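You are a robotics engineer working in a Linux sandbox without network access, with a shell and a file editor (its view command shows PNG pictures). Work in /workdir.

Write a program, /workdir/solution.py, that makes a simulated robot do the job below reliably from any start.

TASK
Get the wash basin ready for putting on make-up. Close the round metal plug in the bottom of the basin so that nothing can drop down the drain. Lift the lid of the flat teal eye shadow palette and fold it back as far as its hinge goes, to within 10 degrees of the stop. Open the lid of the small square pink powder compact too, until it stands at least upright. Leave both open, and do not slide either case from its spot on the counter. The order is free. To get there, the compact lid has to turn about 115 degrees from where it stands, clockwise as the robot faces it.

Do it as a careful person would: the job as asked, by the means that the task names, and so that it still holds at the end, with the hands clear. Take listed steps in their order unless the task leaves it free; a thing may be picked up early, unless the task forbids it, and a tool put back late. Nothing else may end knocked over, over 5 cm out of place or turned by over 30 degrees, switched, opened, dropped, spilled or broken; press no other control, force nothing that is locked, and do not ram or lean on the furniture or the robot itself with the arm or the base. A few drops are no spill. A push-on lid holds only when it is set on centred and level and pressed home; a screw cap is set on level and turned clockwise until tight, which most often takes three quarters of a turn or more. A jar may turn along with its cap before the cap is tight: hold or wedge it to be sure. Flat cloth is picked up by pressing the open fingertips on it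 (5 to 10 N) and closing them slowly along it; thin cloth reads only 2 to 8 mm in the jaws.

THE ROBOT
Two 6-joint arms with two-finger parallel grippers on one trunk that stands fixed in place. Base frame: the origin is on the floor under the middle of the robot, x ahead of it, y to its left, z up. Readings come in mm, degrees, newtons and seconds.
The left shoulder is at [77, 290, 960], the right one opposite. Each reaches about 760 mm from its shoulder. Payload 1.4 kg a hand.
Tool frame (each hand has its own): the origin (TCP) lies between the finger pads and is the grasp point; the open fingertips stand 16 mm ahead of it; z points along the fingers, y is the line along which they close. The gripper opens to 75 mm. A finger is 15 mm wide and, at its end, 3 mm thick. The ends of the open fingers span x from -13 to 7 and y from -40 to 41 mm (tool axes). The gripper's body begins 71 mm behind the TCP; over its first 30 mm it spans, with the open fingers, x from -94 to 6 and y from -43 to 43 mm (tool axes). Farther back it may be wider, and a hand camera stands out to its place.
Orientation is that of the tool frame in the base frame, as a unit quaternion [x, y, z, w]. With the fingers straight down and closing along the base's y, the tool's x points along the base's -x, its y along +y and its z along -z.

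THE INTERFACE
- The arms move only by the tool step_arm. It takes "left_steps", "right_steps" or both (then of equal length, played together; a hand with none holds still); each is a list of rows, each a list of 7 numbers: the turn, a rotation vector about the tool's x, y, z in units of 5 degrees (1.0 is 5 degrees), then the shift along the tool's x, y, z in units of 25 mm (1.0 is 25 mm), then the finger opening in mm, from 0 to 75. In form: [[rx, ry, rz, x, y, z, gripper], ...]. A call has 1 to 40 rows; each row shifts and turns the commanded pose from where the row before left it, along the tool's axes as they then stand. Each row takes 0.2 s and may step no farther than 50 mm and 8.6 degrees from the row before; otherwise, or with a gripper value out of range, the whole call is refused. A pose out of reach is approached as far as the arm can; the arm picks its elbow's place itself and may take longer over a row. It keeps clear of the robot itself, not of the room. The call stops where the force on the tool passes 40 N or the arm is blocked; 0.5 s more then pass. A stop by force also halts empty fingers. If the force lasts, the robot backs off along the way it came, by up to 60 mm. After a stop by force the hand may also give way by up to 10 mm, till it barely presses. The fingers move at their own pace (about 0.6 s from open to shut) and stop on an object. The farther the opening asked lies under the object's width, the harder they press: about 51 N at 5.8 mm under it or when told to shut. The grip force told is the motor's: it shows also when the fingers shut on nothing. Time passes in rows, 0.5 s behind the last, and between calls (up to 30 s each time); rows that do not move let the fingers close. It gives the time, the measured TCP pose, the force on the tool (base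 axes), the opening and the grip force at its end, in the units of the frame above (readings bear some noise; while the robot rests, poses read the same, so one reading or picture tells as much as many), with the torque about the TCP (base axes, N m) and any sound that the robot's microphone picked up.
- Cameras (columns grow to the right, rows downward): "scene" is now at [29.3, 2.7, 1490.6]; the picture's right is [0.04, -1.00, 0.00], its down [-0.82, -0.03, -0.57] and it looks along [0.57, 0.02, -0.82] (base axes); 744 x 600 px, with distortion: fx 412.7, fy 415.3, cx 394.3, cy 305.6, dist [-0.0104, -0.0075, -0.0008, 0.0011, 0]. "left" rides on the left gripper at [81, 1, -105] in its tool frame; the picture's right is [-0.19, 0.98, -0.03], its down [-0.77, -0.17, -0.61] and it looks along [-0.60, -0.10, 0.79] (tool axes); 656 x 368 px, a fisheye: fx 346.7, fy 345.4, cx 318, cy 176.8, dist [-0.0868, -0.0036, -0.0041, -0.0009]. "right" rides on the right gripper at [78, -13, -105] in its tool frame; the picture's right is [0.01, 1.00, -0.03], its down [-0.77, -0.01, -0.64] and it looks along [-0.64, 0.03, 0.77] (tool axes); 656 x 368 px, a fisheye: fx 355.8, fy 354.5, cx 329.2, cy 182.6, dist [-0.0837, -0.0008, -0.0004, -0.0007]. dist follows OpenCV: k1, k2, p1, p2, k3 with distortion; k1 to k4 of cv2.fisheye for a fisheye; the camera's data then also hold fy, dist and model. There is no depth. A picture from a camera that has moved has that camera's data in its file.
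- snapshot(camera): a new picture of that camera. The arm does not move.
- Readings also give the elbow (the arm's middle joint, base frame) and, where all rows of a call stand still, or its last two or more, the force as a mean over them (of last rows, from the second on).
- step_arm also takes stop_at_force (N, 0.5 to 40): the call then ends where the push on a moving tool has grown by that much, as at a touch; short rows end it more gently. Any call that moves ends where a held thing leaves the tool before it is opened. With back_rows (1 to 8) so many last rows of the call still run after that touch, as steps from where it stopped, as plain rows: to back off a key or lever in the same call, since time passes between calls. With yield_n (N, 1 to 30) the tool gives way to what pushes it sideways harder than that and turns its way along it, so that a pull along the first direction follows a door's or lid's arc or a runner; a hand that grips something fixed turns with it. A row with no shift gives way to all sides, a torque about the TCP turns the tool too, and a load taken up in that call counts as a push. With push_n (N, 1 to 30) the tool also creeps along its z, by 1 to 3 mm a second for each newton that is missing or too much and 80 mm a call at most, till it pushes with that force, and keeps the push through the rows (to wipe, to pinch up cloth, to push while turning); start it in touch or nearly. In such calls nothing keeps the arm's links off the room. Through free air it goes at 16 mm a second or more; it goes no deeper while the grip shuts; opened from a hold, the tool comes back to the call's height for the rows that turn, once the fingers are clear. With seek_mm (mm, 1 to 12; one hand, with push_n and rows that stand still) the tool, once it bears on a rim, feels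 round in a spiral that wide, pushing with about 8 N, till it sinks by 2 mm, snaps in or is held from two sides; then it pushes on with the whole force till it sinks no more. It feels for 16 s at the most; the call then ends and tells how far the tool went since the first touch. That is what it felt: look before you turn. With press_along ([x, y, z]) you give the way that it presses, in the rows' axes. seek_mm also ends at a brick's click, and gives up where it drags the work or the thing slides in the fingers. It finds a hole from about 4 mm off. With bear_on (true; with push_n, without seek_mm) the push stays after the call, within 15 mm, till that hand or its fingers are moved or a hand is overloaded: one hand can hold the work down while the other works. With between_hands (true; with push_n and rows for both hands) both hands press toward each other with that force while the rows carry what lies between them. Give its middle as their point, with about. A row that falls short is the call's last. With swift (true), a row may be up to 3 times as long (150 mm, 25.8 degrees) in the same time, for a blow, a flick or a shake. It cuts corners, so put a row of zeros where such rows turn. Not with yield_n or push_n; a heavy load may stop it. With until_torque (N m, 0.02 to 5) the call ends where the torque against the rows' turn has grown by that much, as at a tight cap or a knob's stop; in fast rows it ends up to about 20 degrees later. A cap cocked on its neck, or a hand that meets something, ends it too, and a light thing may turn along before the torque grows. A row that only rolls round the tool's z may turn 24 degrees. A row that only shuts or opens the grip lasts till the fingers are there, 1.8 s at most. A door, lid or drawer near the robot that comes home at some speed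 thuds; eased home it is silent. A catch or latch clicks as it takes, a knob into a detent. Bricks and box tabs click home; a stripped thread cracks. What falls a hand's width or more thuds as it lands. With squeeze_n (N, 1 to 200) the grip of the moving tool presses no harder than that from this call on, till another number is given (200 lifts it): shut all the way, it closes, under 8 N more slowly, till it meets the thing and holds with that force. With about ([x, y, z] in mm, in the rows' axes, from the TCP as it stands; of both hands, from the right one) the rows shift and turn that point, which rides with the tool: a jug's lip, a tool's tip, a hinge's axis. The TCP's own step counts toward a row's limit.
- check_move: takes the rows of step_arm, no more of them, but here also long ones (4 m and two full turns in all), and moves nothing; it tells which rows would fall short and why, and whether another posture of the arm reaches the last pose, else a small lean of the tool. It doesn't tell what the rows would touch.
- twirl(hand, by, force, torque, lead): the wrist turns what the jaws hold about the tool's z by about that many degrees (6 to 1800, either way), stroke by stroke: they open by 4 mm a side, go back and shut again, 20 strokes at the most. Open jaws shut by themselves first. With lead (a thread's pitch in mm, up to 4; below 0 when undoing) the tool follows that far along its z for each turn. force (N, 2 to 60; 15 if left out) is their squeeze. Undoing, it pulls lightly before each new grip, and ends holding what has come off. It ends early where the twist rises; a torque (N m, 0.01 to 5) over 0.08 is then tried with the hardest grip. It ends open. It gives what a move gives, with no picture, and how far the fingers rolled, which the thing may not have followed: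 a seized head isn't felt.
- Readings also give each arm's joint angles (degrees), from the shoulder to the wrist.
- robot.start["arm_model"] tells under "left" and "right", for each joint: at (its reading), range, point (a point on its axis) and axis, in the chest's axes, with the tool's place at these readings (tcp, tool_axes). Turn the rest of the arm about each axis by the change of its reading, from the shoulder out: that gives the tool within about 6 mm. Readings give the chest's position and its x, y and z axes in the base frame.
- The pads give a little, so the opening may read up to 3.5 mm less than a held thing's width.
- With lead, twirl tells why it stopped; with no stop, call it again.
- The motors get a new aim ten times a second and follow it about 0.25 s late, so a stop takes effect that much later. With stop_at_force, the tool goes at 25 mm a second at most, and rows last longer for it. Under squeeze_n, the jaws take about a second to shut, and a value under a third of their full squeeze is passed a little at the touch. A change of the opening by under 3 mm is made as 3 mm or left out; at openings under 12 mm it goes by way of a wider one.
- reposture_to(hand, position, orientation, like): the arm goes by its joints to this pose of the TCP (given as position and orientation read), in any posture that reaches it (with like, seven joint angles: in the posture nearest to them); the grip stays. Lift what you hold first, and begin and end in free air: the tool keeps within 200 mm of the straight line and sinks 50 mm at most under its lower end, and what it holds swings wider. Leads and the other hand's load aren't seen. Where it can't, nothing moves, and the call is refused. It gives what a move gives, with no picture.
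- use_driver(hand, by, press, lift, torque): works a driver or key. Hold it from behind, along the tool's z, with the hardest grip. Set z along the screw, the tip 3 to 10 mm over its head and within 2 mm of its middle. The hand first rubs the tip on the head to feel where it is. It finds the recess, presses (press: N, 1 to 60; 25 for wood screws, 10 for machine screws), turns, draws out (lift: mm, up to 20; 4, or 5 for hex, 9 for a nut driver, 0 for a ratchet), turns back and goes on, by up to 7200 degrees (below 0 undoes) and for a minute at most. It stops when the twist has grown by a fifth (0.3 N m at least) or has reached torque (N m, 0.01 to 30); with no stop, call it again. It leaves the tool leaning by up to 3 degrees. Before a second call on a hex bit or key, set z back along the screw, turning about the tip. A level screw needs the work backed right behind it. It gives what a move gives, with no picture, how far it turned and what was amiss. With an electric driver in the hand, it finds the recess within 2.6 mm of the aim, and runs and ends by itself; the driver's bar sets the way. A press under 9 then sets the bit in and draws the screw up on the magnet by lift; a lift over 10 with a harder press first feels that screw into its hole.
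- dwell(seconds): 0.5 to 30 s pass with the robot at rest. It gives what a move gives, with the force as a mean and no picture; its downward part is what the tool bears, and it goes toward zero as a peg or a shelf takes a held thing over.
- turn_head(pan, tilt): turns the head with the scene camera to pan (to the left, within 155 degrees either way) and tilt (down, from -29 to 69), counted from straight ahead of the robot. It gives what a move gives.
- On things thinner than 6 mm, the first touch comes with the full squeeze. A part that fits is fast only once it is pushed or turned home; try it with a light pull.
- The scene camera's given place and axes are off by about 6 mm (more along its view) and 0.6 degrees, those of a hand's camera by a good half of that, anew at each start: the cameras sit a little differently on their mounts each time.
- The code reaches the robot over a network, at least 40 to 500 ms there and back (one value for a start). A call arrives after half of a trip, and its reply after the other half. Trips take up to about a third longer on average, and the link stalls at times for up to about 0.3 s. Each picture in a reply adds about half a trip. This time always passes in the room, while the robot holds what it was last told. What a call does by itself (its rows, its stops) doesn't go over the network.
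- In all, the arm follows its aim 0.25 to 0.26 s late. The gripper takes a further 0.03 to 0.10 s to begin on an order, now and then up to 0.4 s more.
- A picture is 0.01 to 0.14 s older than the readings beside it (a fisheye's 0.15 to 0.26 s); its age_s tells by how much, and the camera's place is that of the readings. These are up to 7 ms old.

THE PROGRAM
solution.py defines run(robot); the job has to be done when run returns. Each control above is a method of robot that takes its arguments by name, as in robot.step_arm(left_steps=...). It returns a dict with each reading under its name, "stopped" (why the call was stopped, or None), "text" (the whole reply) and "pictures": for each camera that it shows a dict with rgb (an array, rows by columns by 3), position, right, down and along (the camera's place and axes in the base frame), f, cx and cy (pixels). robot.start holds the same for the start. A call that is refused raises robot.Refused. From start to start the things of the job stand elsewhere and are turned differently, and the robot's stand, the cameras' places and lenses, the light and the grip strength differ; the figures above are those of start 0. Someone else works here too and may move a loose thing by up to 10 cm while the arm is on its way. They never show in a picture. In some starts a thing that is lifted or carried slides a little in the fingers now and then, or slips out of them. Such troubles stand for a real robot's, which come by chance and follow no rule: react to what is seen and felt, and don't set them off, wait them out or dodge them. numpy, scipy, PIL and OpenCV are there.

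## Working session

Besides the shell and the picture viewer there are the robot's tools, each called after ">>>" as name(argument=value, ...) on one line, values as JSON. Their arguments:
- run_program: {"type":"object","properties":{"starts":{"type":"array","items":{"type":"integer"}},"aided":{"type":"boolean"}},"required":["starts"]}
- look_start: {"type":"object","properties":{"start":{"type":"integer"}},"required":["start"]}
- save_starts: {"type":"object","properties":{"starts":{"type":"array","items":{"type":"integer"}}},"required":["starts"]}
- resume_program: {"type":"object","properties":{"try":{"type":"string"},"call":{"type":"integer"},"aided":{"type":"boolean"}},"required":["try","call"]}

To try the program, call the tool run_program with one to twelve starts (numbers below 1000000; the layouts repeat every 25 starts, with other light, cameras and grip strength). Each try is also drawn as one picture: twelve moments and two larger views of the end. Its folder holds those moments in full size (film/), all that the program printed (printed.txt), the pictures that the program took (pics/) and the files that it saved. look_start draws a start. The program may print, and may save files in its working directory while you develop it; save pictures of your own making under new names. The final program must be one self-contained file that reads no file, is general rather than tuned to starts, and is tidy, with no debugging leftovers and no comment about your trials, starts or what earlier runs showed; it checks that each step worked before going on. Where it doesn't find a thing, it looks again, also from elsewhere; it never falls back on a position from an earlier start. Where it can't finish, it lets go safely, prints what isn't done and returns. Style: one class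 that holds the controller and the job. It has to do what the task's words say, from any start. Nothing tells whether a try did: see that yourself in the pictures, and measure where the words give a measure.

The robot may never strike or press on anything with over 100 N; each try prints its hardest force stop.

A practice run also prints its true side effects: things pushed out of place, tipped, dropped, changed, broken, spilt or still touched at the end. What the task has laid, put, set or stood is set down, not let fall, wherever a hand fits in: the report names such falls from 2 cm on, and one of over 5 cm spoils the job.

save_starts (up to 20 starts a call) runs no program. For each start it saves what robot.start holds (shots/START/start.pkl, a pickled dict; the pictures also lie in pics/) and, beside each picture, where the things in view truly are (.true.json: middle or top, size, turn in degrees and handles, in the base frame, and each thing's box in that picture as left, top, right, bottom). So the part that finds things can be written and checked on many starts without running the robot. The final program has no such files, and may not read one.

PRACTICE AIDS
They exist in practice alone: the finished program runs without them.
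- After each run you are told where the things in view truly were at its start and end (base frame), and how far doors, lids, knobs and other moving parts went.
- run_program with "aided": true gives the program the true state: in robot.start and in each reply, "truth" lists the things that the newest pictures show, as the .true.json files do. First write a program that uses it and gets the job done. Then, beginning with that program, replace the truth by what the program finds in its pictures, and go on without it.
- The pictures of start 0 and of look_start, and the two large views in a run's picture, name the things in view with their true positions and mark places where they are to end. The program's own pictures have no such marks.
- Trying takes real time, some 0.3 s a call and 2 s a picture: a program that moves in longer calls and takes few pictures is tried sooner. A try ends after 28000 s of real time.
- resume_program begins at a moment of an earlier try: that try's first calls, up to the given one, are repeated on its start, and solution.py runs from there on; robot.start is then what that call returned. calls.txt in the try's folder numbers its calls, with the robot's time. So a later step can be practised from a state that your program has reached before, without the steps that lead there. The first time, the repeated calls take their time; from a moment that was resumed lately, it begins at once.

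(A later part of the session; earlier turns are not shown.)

View /workdir/runs/138_start389/film.png

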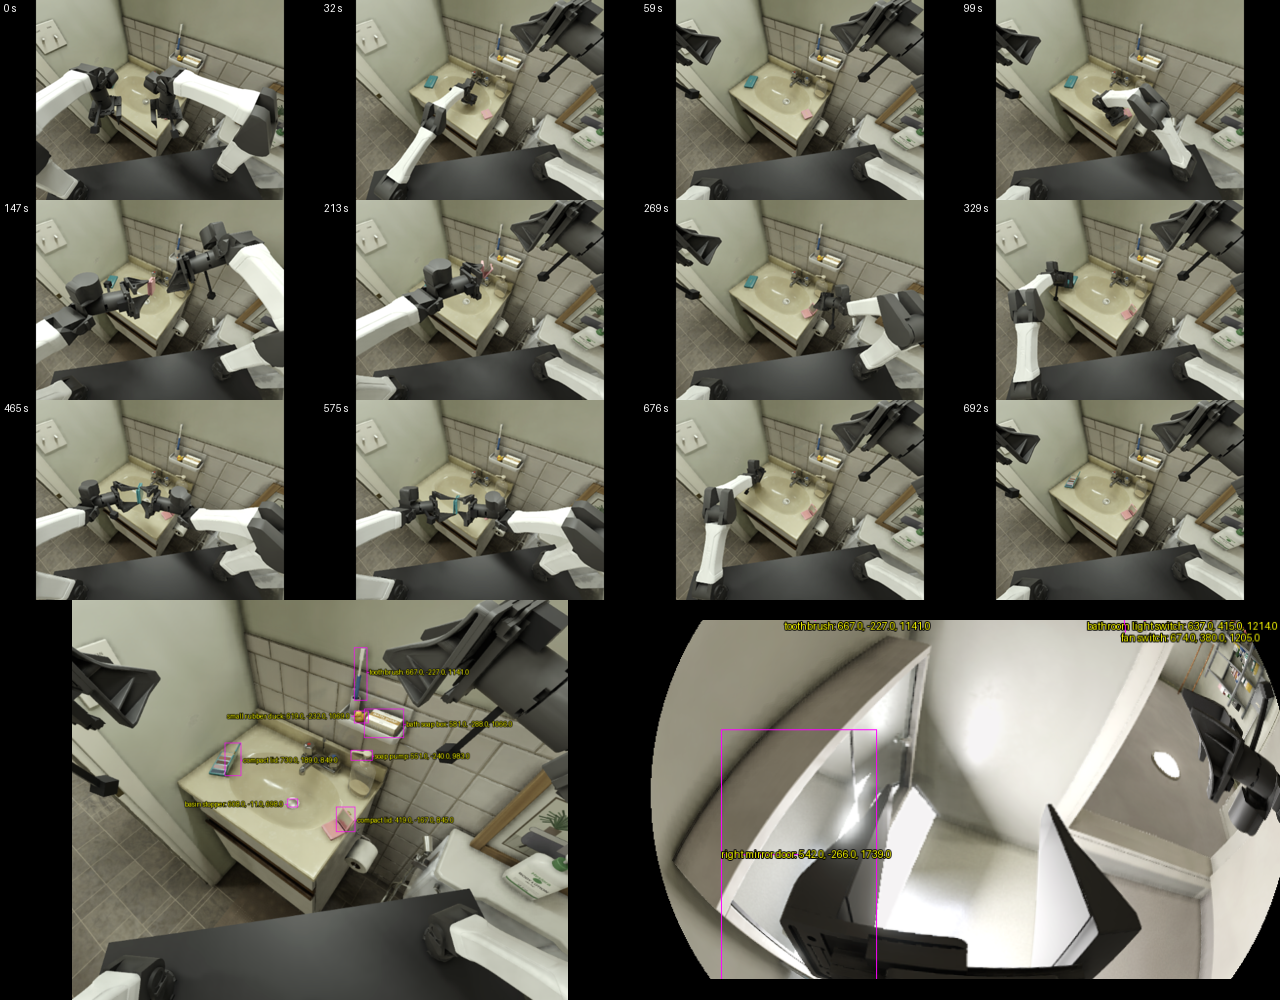

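>>> run_program(starts=[393,394,395,396,397,398,399,400,401,402,403,404])

```text
start 393: the program ran to its end; ended at 555 s after 328 calls; force stops 1, the hardest at 40 N; side effects: none; picture: runs/139_start393/film.png
truly, at the start (base frame, mm): basin stopper middle [552.0, -23.0, 710.0], slid to 14.0 (shut 0.0, open 14.0); compact lid middle [758.0, 135.0, 825.0], turned to -0.0 degrees (shut 0.0, open 115.0); compact lid middle [314.0, -96.0, 822.0], turned to -0.0 degrees (shut 0.0, open 115.0); powder compact middle [315.0, -96.0, 813.0], turned -102.0 degrees; soap pump middle [468.0, -222.0, 982.0], slid to -0.0 (shut 0.0, open 12.0); soap bottle middle [462.0, -226.0, 885.0], turned -173.0 degrees; bath soap box middle [507.0, -298.0, 1065.0], turned -137.0 degrees; small rubber duck middle [548.0, -244.0, 1068.0], turned -167.0 degrees; tip-out tray middle [444.0, 152.0, 674.0], turned to -0.0 degrees (shut 0.0, open 40.0); cold basin tap middle [595.0, -192.0, 856.0], turned to 0.0 degrees (shut 0.0, open 120.0); toothbrush middle [596.0, -243.0, 1140.0], turned -47.0 degrees
truly, at the end (base frame, mm): basin stopper middle [552.0, -23.0, 696.0], slid to -0.0 (shut 0.0, open 14.0); compact lid middle [725.0, 129.0, 853.0], turned to 113.9 degrees (shut 0.0, open 115.0); compact lid middle [347.0, -103.0, 844.0], turned to 105.9 degrees (shut 0.0, open 115.0); toothbrush middle [596.0, -243.0, 1140.0], turned -47.0 degrees; bath soap box middle [507.0, -298.0, 1065.0], turned -137.0 degrees; small rubber duck middle [548.0, -244.0, 1068.0], turned -167.0 degrees; soap pump middle [468.0, -222.0, 982.0], slid to -0.0 (shut 0.0, open 12.0); bathroom light switch middle [611.0, 400.0, 1212.0], turned to 50.0 degrees (shut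 0.0, open 50.0); fan switch middle [646.0, 362.0, 1203.0], turned to -0.0 degrees (shut 0.0, open 50.0); right mirror door middle [469.0, -273.0, 1738.0], slid to 0.0 (shut 0.0, open 225.0)
truly, parts that move: basin stopper slides from 0 (shut) to 14 (open) mm: 14 at the start, -0 to 14 on the way, -0 at the end; compact lid turns from 0 (shut) to 115 (open) degrees: -0 at the start, -0 to -0 on the way, -0 at the end; compact lid turns from 0 (shut) to 115 (open) degrees: -0 at the start, -0 to -0 on the way, -0 at the end; soap pump slides from 0 (shut) to 12 (open) mm: -0 at the start, -0 to -0 on the way, -0 at the end; tip-out tray turns from 0 (shut) to 40 (open) degrees: -0 at the start, -0 to -0 on the way, -0 at the end; cold basin tap turns from 0 (shut) to 120 (open) degrees: 0 at the start, 0 to 0 on the way, 0 at the end; bathroom light switch turns from 0 (shut) to 50 (open) degrees: 50 at the start, 50 to 50 on the way, 50 at the end; fan switch turns from 0 (shut) to 50 (open) degrees: -0 at the start, -0 to -0 on the way, -0 at the end
Trying again: opening the palette, as it stands off its spot.
Trying again: opening the palette, as it stands off its spot.
Not done: opening the palette, as it stands off its spot.

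start 394: the program ran to its end; ended at 486 s after 302 calls; force stops 0; side effects: none; picture: runs/139_start394/film.png
truly, at the start (base frame, mm): basin stopper middle [610.0, -15.0, 696.0], slid to 14.0 (shut 0.0, open 14.0); compact lid middle [673.0, 304.0, 809.0], turned to -0.0 degrees (shut 0.0, open 115.0); compact lid middle [383.0, -98.0, 808.0], turned to -0.0 degrees (shut 0.0, open 115.0); powder compact middle [383.0, -97.0, 799.0], turned 43.0 degrees; soap pump middle [528.0, -220.0, 968.0], slid to -0.0 (shut 0.0, open 12.0); soap bottle middle [525.0, -227.0, 870.0], turned -141.0 degrees; bath soap box middle [571.0, -291.0, 1050.0], turned -136.0 degrees; small rubber duck middle [612.0, -237.0, 1054.0], turned -166.0 degrees; tip-out tray middle [497.0, 157.0, 660.0], turned to -0.0 degrees (shut 0.0, open 40.0)
truly, at the end (base frame, mm): basin stopper middle [610.0, -15.0, 682.0], slid to 0.0 (shut 0.0, open 14.0); compact lid middle [641.0, 258.0, 837.0], turned to 114.9 degrees (shut 0.0, open 115.0); compact lid middle [356.0, -72.0, 827.0], turned to 115.0 degrees (shut 0.0, open 115.0); toothbrush middle [659.0, -234.0, 1125.0], turned -46.0 degrees; bath soap box middle [571.0, -291.0, 1050.0], turned -136.0 degrees; small rubber duck middle [612.0, -237.0, 1054.0], turned -166.0 degrees; bathroom light switch middle [658.0, 409.0, 1198.0], turned to 50.0 degrees (shut 0.0, open 50.0); fan switch middle [694.0, 372.0, 1189.0], turned to -0.0 degrees (shut 0.0, open 50.0); soap pump middle [528.0, -220.0, 968.0], slid to -0.0 (shut 0.0, open 12.0); right mirror door middle [533.0, -268.0, 1723.0], slid to 0.0 (shut 0.0, open 225.0)
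truly, parts that move: basin stopper slides from 0 (shut) to 14 (open) mm: 14 at the start, -0 to 14 on the way, 0 at the end; compact lid turns from 0 (shut) to 115 (open) degrees: -0 at the start, -0 to -0 on the way, -0 at the end; compact lid turns from 0 (shut) to 115 (open) degrees: -0 at the start, -0 to -0 on the way, 0 at the end; soap pump slides from 0 (shut) to 12 (open) mm: -0 at the start, -0 to -0 on the way, -0 at the end; tip-out tray turns from 0 (shut) to 40 (open) degrees: -0 at the start, -0 to -0 on the way, -0 at the end; body lotion pump slides from 0 (shut) to 12 (open) mm: -0 at the start, -0 to -0 on the way, -0 at the end; bathroom light switch turns from 0 (shut) to 50 (open) degrees: 50 at the start, 50 to 50 on the way, 50 at the end; fan switch turns from 0 (shut) to 50 (open) degrees: -0 at the start, -0 to -0 on the way, -0 at the end

start 395: the program ran to its end; ended at 644 s after 362 calls; force stops 0; side effects: none; picture: runs/139_start395/film.png
truly, at the start (base frame, mm): basin stopper middle [558.0, -75.0, 695.0], slid to 14.0 (shut 0.0, open 14.0); compact lid middle [651.0, 222.0, 808.0], turned to -0.0 degrees (shut 0.0, open 115.0); compact lid middle [282.0, -99.0, 806.0], turned to -0.0 degrees (shut 0.0, open 115.0); soap pump middle [473.0, -282.0, 967.0], slid to -0.0 (shut 0.0, open 12.0); bath soap box middle [509.0, -349.0, 1049.0], turned -138.0 degrees; soap bottle middle [467.0, -286.0, 869.0], turned -173.0 degrees; sprayer trigger middle [232.0, -472.0, 679.0], turned to -0.0 degrees (shut 0.0, open 9.0); bidet sprayer middle [263.0, -492.0, 659.0], turned 132.0 degrees; powder compact middle [282.0, -100.0, 797.0], turned 129.0 degrees; framed picture middle [111.0, -728.0, 915.0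], turned -138.0 degrees; small rubber duck middle [551.0, -296.0, 1053.0], turned -168.0 degrees; body lotion bottle middle [68.0, -667.0, 834.0], turned -150.0 degrees; flush lever middle [109.0, -474.0, 679.0], turned to -0.0 degrees (shut 0.0, open 32.0); tip-out tray middle [452.0, 101.0, 659.0], turned to -0.0 degrees (shut 0.0, open 40.0); toothbrush middle [599.0, -296.0, 1124.0], turned -48.0 degrees; tank lid middle [54.0, -676.0, 733.0], turned 132.0 degrees
truly, at the end (base frame, mm): basin stopper middle [558.0, -75.0, 681.0], slid to 0.0 (shut 0.0, open 14.0); compact lid middle [650.0, 168.0, 837.0], turned to 114.5 degrees (shut 0.0, open 115.0); compact lid middle [249.0, -123.0, 826.0], turned to 113.7 degrees (shut 0.0, open 115.0); bathroom light switch middle [623.0, 347.0, 1197.0], turned to 50.0 degrees (shut 0.0, open 50.0); fan switch middle [658.0, 308.0, 1188.0], turned to -0.0 degrees (shut 0.0, open 50.0); toothbrush middle [599.0, -296.0, 1124.0], turned -48.0 degrees; right mirror door middle [472.0, -324.0, 1722.0], slid to 0.0 (shut 0.0, open 225.0); bath soap box middle [509.0, -349.0, 1049.0], turned -138.0 degrees; small rubber duck middle [551.0, -296.0, 1053.0], turned -168.0 degrees; soap pump middle [473.0, -282.0, 967.0], slid to -0.0 (shut 0.0, open 12.0)
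truly, parts that move: basin stopper slides from 0 (shut) to 14 (open) mm: 14 at the start, -0 to 14 on the way, 0 at the end; compact lid turns from 0 (shut) to 115 (open) degrees: -0 at the start, -0 to -0 on the way, -0 at the end; compact lid turns from 0 (shut) to 115 (open) degrees: -0 at the start, -0 to -0 on the way, -0 at the end; soap pump slides from 0 (shut) to 12 (open) mm: -0 at the start, -0 to -0 on the way, -0 at the end; sprayer trigger turns from 0 (shut) to 9 (open) degrees: -0 at the start, -0 to -0 on the way, -0 at the end; flush lever turns from 0 (shut) to 32 (open) degrees: -0 at the start, -0 to -0 on the way, -0 at the end; tip-out tray turns from 0 (shut) to 40 (open) degrees: -0 at the start, -0 to -0 on the way, -0 at the end; bathroom light switch turns from 0 (shut) to 50 (open) degrees: 50 at the start, 50 to 50 on the way, 50 at the end

start 396: the program ran to its end; ended at 751 s after 410 calls; force stops 0; side effects: none; picture: runs/139_start396/film.png
truly, at the start (base frame, mm): basin stopper middle [555.0, 357.0, 699.0], slid to 14.0 (shut 0.0, open 14.0); compact lid middle [491.0, 619.0, 813.0], turned to -0.0 degrees (shut 0.0, open 115.0); compact lid middle [351.0, 160.0, 811.0], turned to -0.0 degrees (shut 0.0, open 115.0); powder compact middle [350.0, 160.0, 802.0], turned 10.0 degrees; tip-out tray middle [358.0, 416.0, 663.0], turned to -0.0 degrees (shut 0.0, open 40.0); soap pump middle [660.0, 174.0, 971.0], slid to -0.0 (shut 0.0, open 12.0); soap bottle middle [659.0, 166.0, 874.0], turned -125.0 degrees; bathroom light switch middle [318.0, 712.0, 1201.0], turned to 50.0 degrees (shut 0.0, open 50.0); fan switch middle [370.0, 707.0, 1192.0], turned to -0.0 degrees (shut 0.0, open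 50.0)
truly, at the end (base frame, mm): basin stopper middle [555.0, 357.0, 685.0], slid to 0.0 (shut 0.0, open 14.0); compact lid middle [448.0, 594.0, 840.0], turned to 115.0 degrees (shut 0.0, open 115.0); compact lid middle [345.0, 202.0, 832.0], turned to 113.7 degrees (shut 0.0, open 115.0)
truly, parts that move: basin stopper slides from 0 (shut) to 14 (open) mm: 14 at the start, -0 to 14 on the way, 0 at the end; compact lid turns from 0 (shut) to 115 (open) degrees: -0 at the start, -0 to -0 on the way, -0 at the end; compact lid turns from 0 (shut) to 115 (open) degrees: -0 at the start, -0 to -0 on the way, -0 at the end; tip-out tray turns from 0 (shut) to 40 (open) degrees: -0 at the start, -0 to -0 on the way, -0 at the end; soap pump slides from 0 (shut) to 12 (open) mm: -0 at the start, -0 to -0 on the way, -0 at the end; bathroom light switch turns from 0 (shut) to 50 (open) degrees: 50 at the start, 50 to 50 on the way, 50 at the end; fan switch turns from 0 (shut) to 50 (open) degrees: -0 at the start, -0 to -0 on the way, -0 at the end; body lotion pump slides from 0 (shut) to 12 (open) mm: -0 at the start, -0 to -0 on the way, -0 at the end
Trying again, as the compact has slipped from a hand.
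Trying again, as the compact has slipped from a hand.

start 397: the program ran to its end; ended at 502 s after 327 calls; force stops 0; side effects: none; picture: runs/139_start397/film.png
truly, at the start (base frame, mm): basin stopper middle [503.0, 380.0, 700.0], slid to 14.0 (shut 0.0, open 14.0); compact lid middle [483.0, 661.0, 813.0], turned to -0.0 degrees (shut 0.0, open 115.0); compact lid middle [385.0, 143.0, 813.0], turned to -0.0 degrees (shut 0.0, open 115.0); powder compact middle [386.0, 143.0, 803.0], turned -124.0 degrees; tip-out tray middle [303.0, 427.0, 664.0], turned to -0.0 degrees (shut 0.0, open 40.0); soap pump middle [628.0, 188.0, 971.0], slid to -0.0 (shut 0.0, open 12.0); fan switch middle [297.0, 718.0, 1192.0], turned to -0.0 degrees (shut 0.0, open 50.0); small rubber duck middle [657.0, 221.0, 1057.0], turned -122.0 degrees; bathroom light switch middle [245.0, 720.0, 1202.0], turned to 50.0 degrees (shut 0.0, open 50.0); hot basin tap middle [657.0, 401.0, 846.0], turned to 0.0 degrees (shut 0.0, open 120.0); cold basin tap middle [653.0, 291.0, 846.0], turned to 0.0 degrees (shut 0.0, open 120.0); soap bottle middle [634.0, 184.0, 874.0], turned -58.0 degrees; drain lift rod middle [672.0, 345.0, 868.0], slid to -0.0 (shut 0.0, open 20.0); bath soap box middle [666.0, 153.0, 1054.0], turned -92.0 degrees; toothbrush middle [690.0, 256.0, 1129.0], turned -2.0 degrees; eye shadow palette middle [483.0, 661.0, 803.0], turned -171.0 degrees
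truly, at the end (base frame, mm): basin stopper middle [503.0, 380.0, 686.0], slid to 0.0 (shut 0.0, open 14.0); compact lid middle [493.0, 608.0, 841.0], turned to 113.7 degrees (shut 0.0, open 115.0); compact lid middle [425.0, 114.0, 834.0], turned to 115.0 degrees (shut 0.0, open 115.0); toothbrush middle [690.0, 256.0, 1129.0], turned -2.0 degrees; small rubber duck middle [657.0, 221.0, 1057.0], turned -122.0 degrees; bath soap box middle [666.0, 153.0, 1054.0], turned -92.0 degrees
truly, parts that move: basin stopper slides from 0 (shut) to 14 (open) mm: 14 at the start, -0 to 14 on the way, 0 at the end; compact lid turns from 0 (shut) to 115 (open) degrees: -0 at the start, -0 to -0 on the way, -0 at the end; compact lid turns from 0 (shut) to 115 (open) degrees: -0 at the start, -0 to -0 on the way, -0 at the end; tip-out tray turns from 0 (shut) to 40 (open) degrees: -0 at the start, -0 to -0 on the way, -0 at the end; soap pump slides from 0 (shut) to 12 (open) mm: -0 at the start, -0 to -0 on the way, -0 at the end; fan switch turns from 0 (shut) to 50 (open) degrees: -0 at the start, -0 to -0 on the way, -0 at the end; bathroom light switch turns from 0 (shut) to 50 (open) degrees: 50 at the start, 50 to 50 on the way, 50 at the end; hot basin tap turns from 0 (shut) to 120 (open) degrees: 0 at the start, 0 to 0 on the way, 0 at the end

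start 398: the program ran to its end; ended at 637 s after 354 calls; force stops 0; side effects: none; picture: runs/139_start398/film.png
truly, at the start (base frame, mm): basin stopper middle [700.0, 42.0, 709.0], slid to 14.0 (shut 0.0, open 14.0); compact lid middle [638.0, 289.0, 824.0], turned to -0.0 degrees (shut 0.0, open 115.0); bathroom light switch middle [456.0, 392.0, 1211.0], turned to 50.0 degrees (shut 0.0, open 50.0); fan switch middle [508.0, 388.0, 1201.0], turned to -0.0 degrees (shut 0.0, open 50.0); tip-out tray middle [501.0, 97.0, 673.0], turned to -0.0 degrees (shut 0.0, open 40.0); eye shadow palette middle [639.0, 289.0, 814.0], turned -72.0 degrees
truly, at the end (base frame, mm): basin stopper middle [700.0, 42.0, 695.0], slid to -0.0 (shut 0.0, open 14.0); compact lid middle [631.0, 282.0, 824.0], turned to -0.0 degrees (shut 0.0, open 115.0); compact lid middle [725.0, -165.0, 843.0], turned to 114.7 degrees (shut 0.0, open 115.0); bathroom light switch middle [456.0, 392.0, 1211.0], turned to 50.0 degrees (shut 0.0, open 50.0); fan switch middle [508.0, 388.0, 1201.0], turned to -0.0 degrees (shut 0.0, open 50.0)
truly, parts that move: basin stopper slides from 0 (shut) to 14 (open) mm: 14 at the start, -0 to 14 on the way, -0 at the end; compact lid turns from 0 (shut) to 115 (open) degrees: -0 at the start, -0 to -0 on the way, -0 at the end; bathroom light switch turns from 0 (shut) to 50 (open) degrees: 50 at the start, 50 to 50 on the way, 50 at the end; fan switch turns from 0 (shut) to 50 (open) degrees: -0 at the start, -0 to -0 on the way, -0 at the end; tip-out tray turns from 0 (shut) to 40 (open) degrees: -0 at the start, -0 to -0 on the way, -0 at the end; compact lid turns from 0 (shut) to 115 (open) degrees: -0 at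 the start, -0 to -0 on the way, -0 at the end; compact lid turns from 0 (shut) to 115 (open) degrees: -0 at the start, -0 to -0 on the way, -0 at the end; hot basin tap turns from 0 (shut) to 120 (open) degrees: 0 at the start, 0 to 0 on the way, 0 at the end
Not done: opening the palette, as the wide open jaws don't go over the palette.

start 399: the program ran to its end; ended at 528 s after 319 calls; force stops 0; side effects: none; picture: runs/139_start399/film.png
truly, at the start (base frame, mm): basin stopper middle [623.0, -31.0, 706.0], slid to 14.0 (shut 0.0, open 14.0); compact lid middle [766.0, 190.0, 820.0], turned to -0.0 degrees (shut 0.0, open 115.0); compact lid middle [371.0, -82.0, 819.0], turned to -0.0 degrees (shut 0.0, open 115.0); powder compact middle [371.0, -81.0, 809.0], turned 7.0 degrees; soap pump middle [565.0, -241.0, 978.0], slid to -0.0 (shut 0.0, open 12.0); soap bottle middle [563.0, -248.0, 880.0], turned -134.0 degrees; tip-out tray middle [490.0, 127.0, 670.0], turned to -0.0 degrees (shut 0.0, open 40.0); bath soap box middle [617.0, -310.0, 1060.0], turned -129.0 degrees; small rubber duck middle [650.0, -251.0, 1064.0], turned -159.0 degrees
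truly, at the end (base frame, mm): basin stopper middle [623.0, -31.0, 692.0], slid to 0.0 (shut 0.0, open 14.0); compact lid middle [725.0, 175.0, 848.0], turned to 115.0 degrees (shut 0.0, open 115.0); compact lid middle [366.0, -35.0, 841.0], turned to 115.0 degrees (shut 0.0, open 115.0); bathroom light switch middle [620.0, 396.0, 1208.0], turned to 50.0 degrees (shut 0.0, open 50.0); fan switch middle [661.0, 363.0, 1199.0], turned to -0.0 degrees (shut 0.0, open 50.0); toothbrush middle [697.0, -242.0, 1135.0], turned -39.0 degrees; bath soap box middle [617.0, -310.0, 1060.0], turned -129.0 degrees; small rubber duck middle [650.0, -251.0, 1064.0], turned -159.0 degrees; soap pump middle [565.0, -241.0, 978.0], slid to -0.0 (shut 0.0, open 12.0)
truly, parts that move: basin stopper slides from 0 (shut) to 14 (open) mm: 14 at the start, -0 to 14 on the way, 0 at the end; compact lid turns from 0 (shut) to 115 (open) degrees: -0 at the start, -0 to -0 on the way, -0 at the end; compact lid turns from 0 (shut) to 115 (open) degrees: -0 at the start, -0 to -0 on the way, -0 at the end; soap pump slides from 0 (shut) to 12 (open) mm: -0 at the start, -0 to -0 on the way, -0 at the end; tip-out tray turns from 0 (shut) to 40 (open) degrees: -0 at the start, -0 to -0 on the way, -0 at the end; bathroom light switch turns from 0 (shut) to 50 (open) degrees: 50 at the start, 50 to 50 on the way, 50 at the end; fan switch turns from 0 (shut) to 50 (open) degrees: -0 at the start, -0 to -0 on the way, -0 at the end; hot basin tap turns from 0 (shut) to 120 (open) degrees: 0 at the start, 0 to 0 on the way, 0 at the end

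start 400: the program ran to its end; ended at 636 s after 401 calls; force stops 0; side effects: none; picture: runs/139_start400/film.png
truly, at the start (base frame, mm): basin stopper middle [588.0, -122.0, 700.0], slid to 14.0 (shut 0.0, open 14.0); compact lid middle [731.0, 101.0, 814.0], turned to -0.0 degrees (shut 0.0, open 115.0); compact lid middle [321.0, -78.0, 814.0], turned to -0.0 degrees (shut 0.0, open 115.0); powder compact middle [321.0, -77.0, 803.0], turned 6.0 degrees; soap pump middle [504.0, -322.0, 972.0], slid to -0.0 (shut 0.0, open 12.0); soap bottle middle [500.0, -328.0, 875.0], turned -155.0 degrees; bath soap box middle [526.0, -393.0, 1054.0], turned -141.0 degrees; small rubber duck middle [571.0, -343.0, 1058.0], turned -171.0 degrees; tip-out tray middle [490.0, 59.0, 664.0], turned to -0.0 degrees (shut 0.0, open 40.0); cold basin tap middle [621.0, -293.0, 846.0], turned to 0.0 degrees (shut 0.0, open 120.0); toothbrush middle [619.0, -344.0, 1129.0], turned -51.0 degrees; drain lift rod middle [674.0, -271.0, 869.0], slid to -0.0 (shut 0.0, open 20.0); hot basin tap middle [706.0, -223.0, 846.0], turned to 0.0 degrees (shut 0.0, open 120.0)
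truly, at the end (base frame, mm): basin stopper middle [588.0, -122.0, 686.0], slid to 0.0 (shut 0.0, open 14.0); compact lid middle [751.0, 57.0, 843.0], turned to 112.7 degrees (shut 0.0, open 115.0); compact lid middle [322.0, -29.0, 836.0], turned to 114.9 degrees (shut 0.0, open 115.0); toothbrush middle [619.0, -344.0, 1129.0], turned -51.0 degrees; bathroom light switch middle [672.0, 297.0, 1202.0], turned to 50.0 degrees (shut 0.0, open 50.0); small rubber duck middle [571.0, -343.0, 1058.0], turned -171.0 degrees; bath soap box middle [526.0, -393.0, 1054.0], turned -141.0 degrees; fan switch middle [705.0, 257.0, 1193.0], turned to -0.0 degrees (shut 0.0, open 50.0); right mirror door middle [490.0, -367.0, 1728.0], slid to 0.0 (shut 0.0, open 225.0); soap pump middle [504.0, -322.0, 972.0], slid to -0.0 (shut 0.0, open 12.0)
truly, parts that move: basin stopper slides from 0 (shut) to 14 (open) mm: 14 at the start, -0 to 14 on the way, 0 at the end; compact lid turns from 0 (shut) to 115 (open) degrees: -0 at the start, -0 to -0 on the way, -0 at the end; compact lid turns from 0 (shut) to 115 (open) degrees: -0 at the start, -0 to -0 on the way, -0 at the end; soap pump slides from 0 (shut) to 12 (open) mm: -0 at the start, -0 to -0 on the way, -0 at the end; tip-out tray turns from 0 (shut) to 40 (open) degrees: -0 at the start, -0 to -0 on the way, -0 at the end; cold basin tap turns from 0 (shut) to 120 (open) degrees: 0 at the start, 0 to 0 on the way, 0 at the end; drain lift rod slides from 0 (shut) to 20 (open) mm: -0 at the start, -0 to 20 on the way, 20 at the end; hot basin tap turns from 0 (shut) to 120 (open) degrees: 0 at the start, 0 to 0 on the way, 0 at the end

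start 401: the program ran to its end; ended at 514 s after 291 calls; force stops 0; side effects: none; picture: runs/139_start401/film.png
truly, at the start (base frame, mm): basin stopper middle [518.0, 348.0, 702.0], slid to 14.0 (shut 0.0, open 14.0); compact lid middle [343.0, 608.0, 815.0], turned to -0.0 degrees (shut 0.0, open 115.0); compact lid middle [339.0, 135.0, 815.0], turned to -0.0 degrees (shut 0.0, open 115.0); flush lever middle [486.0, -252.0, 686.0], turned to -0.0 degrees (shut 0.0, open 32.0); body lotion pump middle [591.0, -422.0, 945.0], slid to -0.0 (shut 0.0, open 12.0); body lotion bottle middle [596.0, -417.0, 840.0], turned -105.0 degrees; powder compact middle [339.0, 135.0, 805.0], turned -154.0 degrees; tank lid middle [592.0, -434.0, 739.0], turned 177.0 degrees; sprayer trigger middle [573.0, -163.0, 686.0], turned to -0.0 degrees (shut 0.0, open 9.0); framed picture middle [670.0, -429.0, 921.0], turned -93.0 degrees; bidet sprayer middle [608.0, -155.0, 666.0], turned 177.0 degrees; tip-out tray middle [318.0, 396.0, 666.0], turned to -0.0 degrees (shut 0.0, open 40.0); eye shadow palette middle [343.0, 608.0, 805.0], turned 125.0 degrees; soap pump middle [608.0, 135.0, 974.0], slid to -0.0 (shut 0.0, open 12.0); soap bottle middle [603.0, 129.0, 877.0], turned -161.0 degrees; small rubber duck middle [671.0, 187.0, 1060.0], turned -123.0 degrees
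truly, at the end (base frame, mm): basin stopper middle [518.0, 348.0, 688.0], slid to 0.0 (shut 0.0, open 14.0); compact lid middle [300.0, 579.0, 843.0], turned to 114.8 degrees (shut 0.0, open 115.0); compact lid middle [358.0, 92.0, 836.0], turned to 115.0 degrees (shut 0.0, open 115.0); toothbrush middle [704.0, 222.0, 1131.0], turned -3.0 degrees; small rubber duck middle [671.0, 187.0, 1060.0], turned -123.0 degrees
truly, parts that move: basin stopper slides from 0 (shut) to 14 (open) mm: 14 at the start, -0 to 14 on the way, 0 at the end; compact lid turns from 0 (shut) to 115 (open) degrees: -0 at the start, -0 to -0 on the way, -0 at the end; compact lid turns from 0 (shut) to 115 (open) degrees: -0 at the start, -0 to -0 on the way, -0 at the end; flush lever turns from 0 (shut) to 32 (open) degrees: -0 at the start, -0 to -0 on the way, -0 at the end; body lotion pump slides from 0 (shut) to 12 (open) mm: -0 at the start, -0 to -0 on the way, -0 at the end; sprayer trigger turns from 0 (shut) to 9 (open) degrees: -0 at the start, -0 to -0 on the way, -0 at the end; tip-out tray turns from 0 (shut) to 40 (open) degrees: -0 at the start, -0 to -0 on the way, -0 at the end; soap pump slides from 0 (shut) to 12 (open) mm: -0 at the start, -0 to -0 on the way, -0 at the end

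start 402: the program ran to its end; ended at 567 s after 338 calls; force stops 0; side effects: none; picture: runs/139_start402/film.png
truly, at the start (base frame, mm): basin stopper middle [694.0, 194.0, 711.0], slid to 14.0 (shut 0.0, open 14.0); compact lid middle [591.0, 437.0, 824.0], turned to -0.0 degrees (shut 0.0, open 115.0); compact lid middle [527.0, -69.0, 824.0], turned to -0.0 degrees (shut 0.0, open 115.0); bathroom light switch middle [392.0, 496.0, 1213.0], turned to 50.0 degrees (shut 0.0, open 50.0); fan switch middle [444.0, 501.0, 1204.0], turned to -0.0 degrees (shut 0.0, open 50.0); powder compact middle [527.0, -69.0, 814.0], turned 74.0 degrees; eye shadow palette middle [591.0, 436.0, 815.0], turned -127.0 degrees; tip-out tray middle [489.0, 213.0, 675.0], turned to -0.0 degrees (shut 0.0, open 40.0)
truly, at the end (base frame, mm): basin stopper middle [694.0, 194.0, 697.0], slid to -0.0 (shut 0.0, open 14.0); compact lid middle [632.0, 420.0, 852.0], turned to 114.9 degrees (shut 0.0, open 115.0); compact lid middle [492.0, -57.0, 845.0], turned to 115.0 degrees (shut 0.0, open 115.0); bathroom light switch middle [392.0, 496.0, 1213.0], turned to 50.0 degrees (shut 0.0, open 50.0); fan switch middle [444.0, 501.0, 1204.0], turned to -0.0 degrees (shut 0.0, open 50.0)
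truly, parts that move: basin stopper slides from 0 (shut) to 14 (open) mm: 14 at the start, -0 to 14 on the way, -0 at the end; compact lid turns from 0 (shut) to 115 (open) degrees: -0 at the start, -0 to -0 on the way, -0 at the end; compact lid turns from 0 (shut) to 115 (open) degrees: -0 at the start, -0 to -0 on the way, -0 at the end; bathroom light switch turns from 0 (shut) to 50 (open) degrees: 50 at the start, 50 to 50 on the way, 50 at the end; fan switch turns from 0 (shut) to 50 (open) degrees: -0 at the start, -0 to -0 on the way, -0 at the end; tip-out tray turns from 0 (shut) to 40 (open) degrees: -0 at the start, -0 to -0 on the way, -0 at the end; compact lid turns from 0 (shut) to 115 (open) degrees: -0 at the start, -0 to -0 on the way, -0 at the end; hot basin tap turns from 0 (shut) to 120 (open) degrees: 0 at the start, 0 to 0 on the way, 0 at the end

start 403: the program ran to its end; ended at 739 s after 400 calls; force stops 0; side effects: none; picture: runs/139_start403/film.png
truly, at the start (base frame, mm): basin stopper middle [691.0, -33.0, 695.0], slid to 14.0 (shut 0.0, open 14.0); compact lid middle [635.0, 243.0, 810.0], turned to -0.0 degrees (shut 0.0, open 115.0); compact lid middle [493.0, -217.0, 809.0], turned to -0.0 degrees (shut 0.0, open 115.0); powder compact middle [494.0, -217.0, 799.0], turned -104.0 degrees; bathroom light switch middle [436.0, 309.0, 1198.0], turned to 50.0 degrees (shut 0.0, open 50.0); fan switch middle [488.0, 307.0, 1188.0], turned to -0.0 degrees (shut 0.0, open 50.0); tip-out tray middle [491.0, 15.0, 660.0], turned to -0.0 degrees (shut 0.0, open 40.0); eye shadow palette middle [636.0, 243.0, 800.0], turned -82.0 degrees
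truly, at the end (base frame, mm): basin stopper middle [691.0, -33.0, 681.0], slid to -0.0 (shut 0.0, open 14.0); compact lid middle [698.0, 244.0, 837.0], turned to 115.0 degrees (shut 0.0, open 115.0); compact lid middle [534.0, -226.0, 832.0], turned to 108.6 degrees (shut 0.0, open 115.0); bathroom light switch middle [436.0, 309.0, 1198.0], turned to 50.0 degrees (shut 0.0, open 50.0); fan switch middle [488.0, 307.0, 1188.0], turned to -0.0 degrees (shut 0.0, open 50.0)
truly, parts that move: basin stopper slides from 0 (shut) to 14 (open) mm: 14 at the start, -0 to 14 on the way, -0 at the end; compact lid turns from 0 (shut) to 115 (open) degrees: -0 at the start, -0 to -0 on the way, -0 at the end; compact lid turns from 0 (shut) to 115 (open) degrees: -0 at the start, -0 to -0 on the way, -0 at the end; bathroom light switch turns from 0 (shut) to 50 (open) degrees: 50 at the start, 50 to 50 on the way, 50 at the end; fan switch turns from 0 (shut) to 50 (open) degrees: -0 at the start, -0 to -0 on the way, -0 at the end; tip-out tray turns from 0 (shut) to 40 (open) degrees: -0 at the start, -0 to -0 on the way, -0 at the end; compact lid turns from 0 (shut) to 115 (open) degrees: -0 at the start, -0 to -0 on the way, -0 at the end; hot basin tap turns from 0 (shut) to 120 (open) degrees: 0 at the start, 0 to 0 on the way, 0 at the end

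start 404: the program ran to its end; ended at 835 s after 406 calls; force stops 0; side effects: none; picture: runs/139_start404/film.png
truly, at the start (base frame, mm): basin stopper middle [586.0, -1.0, 710.0], slid to 14.0 (shut 0.0, open 14.0); compact lid middle [631.0, 307.0, 824.0], turned to -0.0 degrees (shut 0.0, open 115.0); compact lid middle [320.0, -63.0, 822.0], turned to -0.0 degrees (shut 0.0, open 115.0); body lotion pump middle [171.0, -654.0, 954.0], slid to -0.0 (shut 0.0, open 12.0); framed picture middle [230.0, -708.0, 930.0], turned -130.0 degrees; body lotion bottle middle [179.0, -653.0, 849.0], turned -142.0 degrees; sprayer trigger middle [316.0, -438.0, 695.0], turned to -0.0 degrees (shut 0.0, open 9.0); bidet sprayer middle [349.0, -453.0, 674.0], turned 140.0 degrees; flush lever middle [193.0, -456.0, 695.0], turned to -0.0 degrees (shut 0.0, open 32.0); bath soap box middle [573.0, -279.0, 1065.0], turned -130.0 degrees; soap pump middle [527.0, -197.0, 982.0], slid to -0.0 (shut 0.0, open 12.0); soap bottle middle [524.0, -204.0, 885.0], turned -150.0 degrees; powder compact middle [320.0, -62.0, 813.0], turned -5.0 degrees; tank lid middle [166.0, -664.0, 748.0], turned 140.0 degrees; tip-out tray middle [458.0, 160.0, 675.0], turned to -0.0 degrees (shut 0.0, open 40.0); eye shadow palette middle [631.0, 307.0, 814.0], turned 149.0 degrees
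truly, at the end (base frame, mm): basin stopper middle [586.0, -1.0, 696.0], slid to -0.0 (shut 0.0, open 14.0); compact lid middle [604.0, 256.0, 853.0], turned to 115.0 degrees (shut 0.0, open 115.0); compact lid middle [322.0, -25.0, 842.0], turned to 115.0 degrees (shut 0.0, open 115.0); bathroom light switch middle [594.0, 426.0, 1212.0], turned to 50.0 degrees (shut 0.0, open 50.0); fan switch middle [634.0, 392.0, 1203.0], turned to -0.0 degrees (shut 0.0, open 50.0); toothbrush middle [656.0, -214.0, 1140.0], turned -40.0 degrees; bath soap box middle [573.0, -279.0, 1065.0], turned -130.0 degrees; small rubber duck middle [609.0, -221.0, 1068.0], turned -160.0 degrees; right mirror door middle [533.0, -259.0, 1738.0], slid to 0.0 (shut 0.0, open 225.0); soap pump middle [527.0, -197.0, 982.0], slid to -0.0 (shut 0.0, open 12.0)
truly, parts that move: basin stopper slides from 0 (shut) to 14 (open) mm: 14 at the start, -0 to 14 on the way, -0 at the end; compact lid turns from 0 (shut) to 115 (open) degrees: -0 at the start, -0 to -0 on the way, -0 at the end; compact lid turns from 0 (shut) to 115 (open) degrees: -0 at the start, -0 to -0 on the way, -0 at the end; body lotion pump slides from 0 (shut) to 12 (open) mm: -0 at the start, -0 to -0 on the way, -0 at the end; sprayer trigger turns from 0 (shut) to 9 (open) degrees: -0 at the start, -0 to -0 on the way, -0 at the end; flush lever turns from 0 (shut) to 32 (open) degrees: -0 at the start, -0 to -0 on the way, -0 at the end; soap pump slides from 0 (shut) to 12 (open) mm: -0 at the start, -0 to -0 on the way, -0 at the end; tip-out tray turns from 0 (shut) to 40 (open) degrees: -0 at the start, -0 to -0 on the way, -0 at the end
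```

```bash
cd /workdir; ls runs/139_start393 | head; grep -n -i "stop" runs/139_start393/calls.txt | cut -c1-260 | head -20; tail -75 runs/139_start393/calls.txt | cut -c1-170; ls runs/139_start393/pics | tail -30
```

```text
calls.txt
film
film.png
pics
printed.txt
solution.py
254 429.3 s step_arm
255 430.8 s step_arm
256 430.9 s snapshot
257 432.9 s step_arm
258 434.3 s step_arm
259 435.8 s step_arm
260 435.9 s snapshot
261 437.5 s step_arm
262 438.9 s step_arm
263 440.4 s step_arm
264 440.5 s snapshot
265 442.3 s step_arm
266 443.7 s step_arm
267 445.2 s step_arm
268 445.3 s snapshot
269 449.5 s step_arm
270 449.6 s snapshot
271 451.8 s step_arm
272 453.3 s step_arm
273 453.4 s snapshot
274 454.9 s step_arm
275 456.1 s step_arm
276 456.2 s snapshot
277 461.1 s step_arm
278 462.1 s step_arm
279 463.2 s step_arm
280 464.3 s step_arm
281 466.6 s step_arm
282 466.7 s snapshot
283 470.7 s step_arm
284 476.2 s step_arm
285 476.3 s snapshot
286 482.2 s step_arm
287 482.4 s snapshot
288 484.5 s step_arm
289 486.0 s step_arm
290 486.2 s snapshot
291 488.1 s step_arm
292 488.3 s snapshot
293 490.2 s step_arm
294 490.4 s snapshot
295 493.5 s step_arm
296 493.6 s snapshot
297 496.6 s step_arm
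298 496.7 s snapshot
299 498.5 s step_arm
300 499.9 s step_arm
301 501.4 s step_arm
302 501.6 s snapshot
303 505.6 s step_arm
304 506.7 s step_arm
305 506.9 s snapshot
306 511.8 s step_arm
307 512.9 s step_arm
308 515.1 s step_arm
309 519.4 s step_arm
310 526.2 s step_arm
311 526.4 s snapshot
312 529.1 s step_arm
313 530.6 s step_arm
314 533.6 s step_arm
315 533.8 s snapshot
316 535.5 s step_arm
317 537.8 s step_arm
318 542.0 s step_arm
319 543.3 s step_arm
320 543.5 s snapshot
321 546.3 s step_arm
322 547.3 s step_arm
323 547.5 s snapshot
324 550.1 s step_arm
325 551.2 s step_arm
326 551.3 s snapshot
327 554.0 s step_arm
328 555.0 s step_arm
319_right.json
319_right.png
322_right.json
322_right.png
324_left.json
324_left.png
327_left.json
327_left.png
329_left.json
329_left.png
331_left.json
331_left.png
334_left.json
334_left.png
336_left.json
336_left.png
340_left.json
340_left.png
343_left.json
343_left.png
350_left.json
350_left.png
354_scene.json
354_scene.png
359_scene.json
359_scene.png
362_scene.json
362_scene.png
365_scene.json
365_scene.png
```

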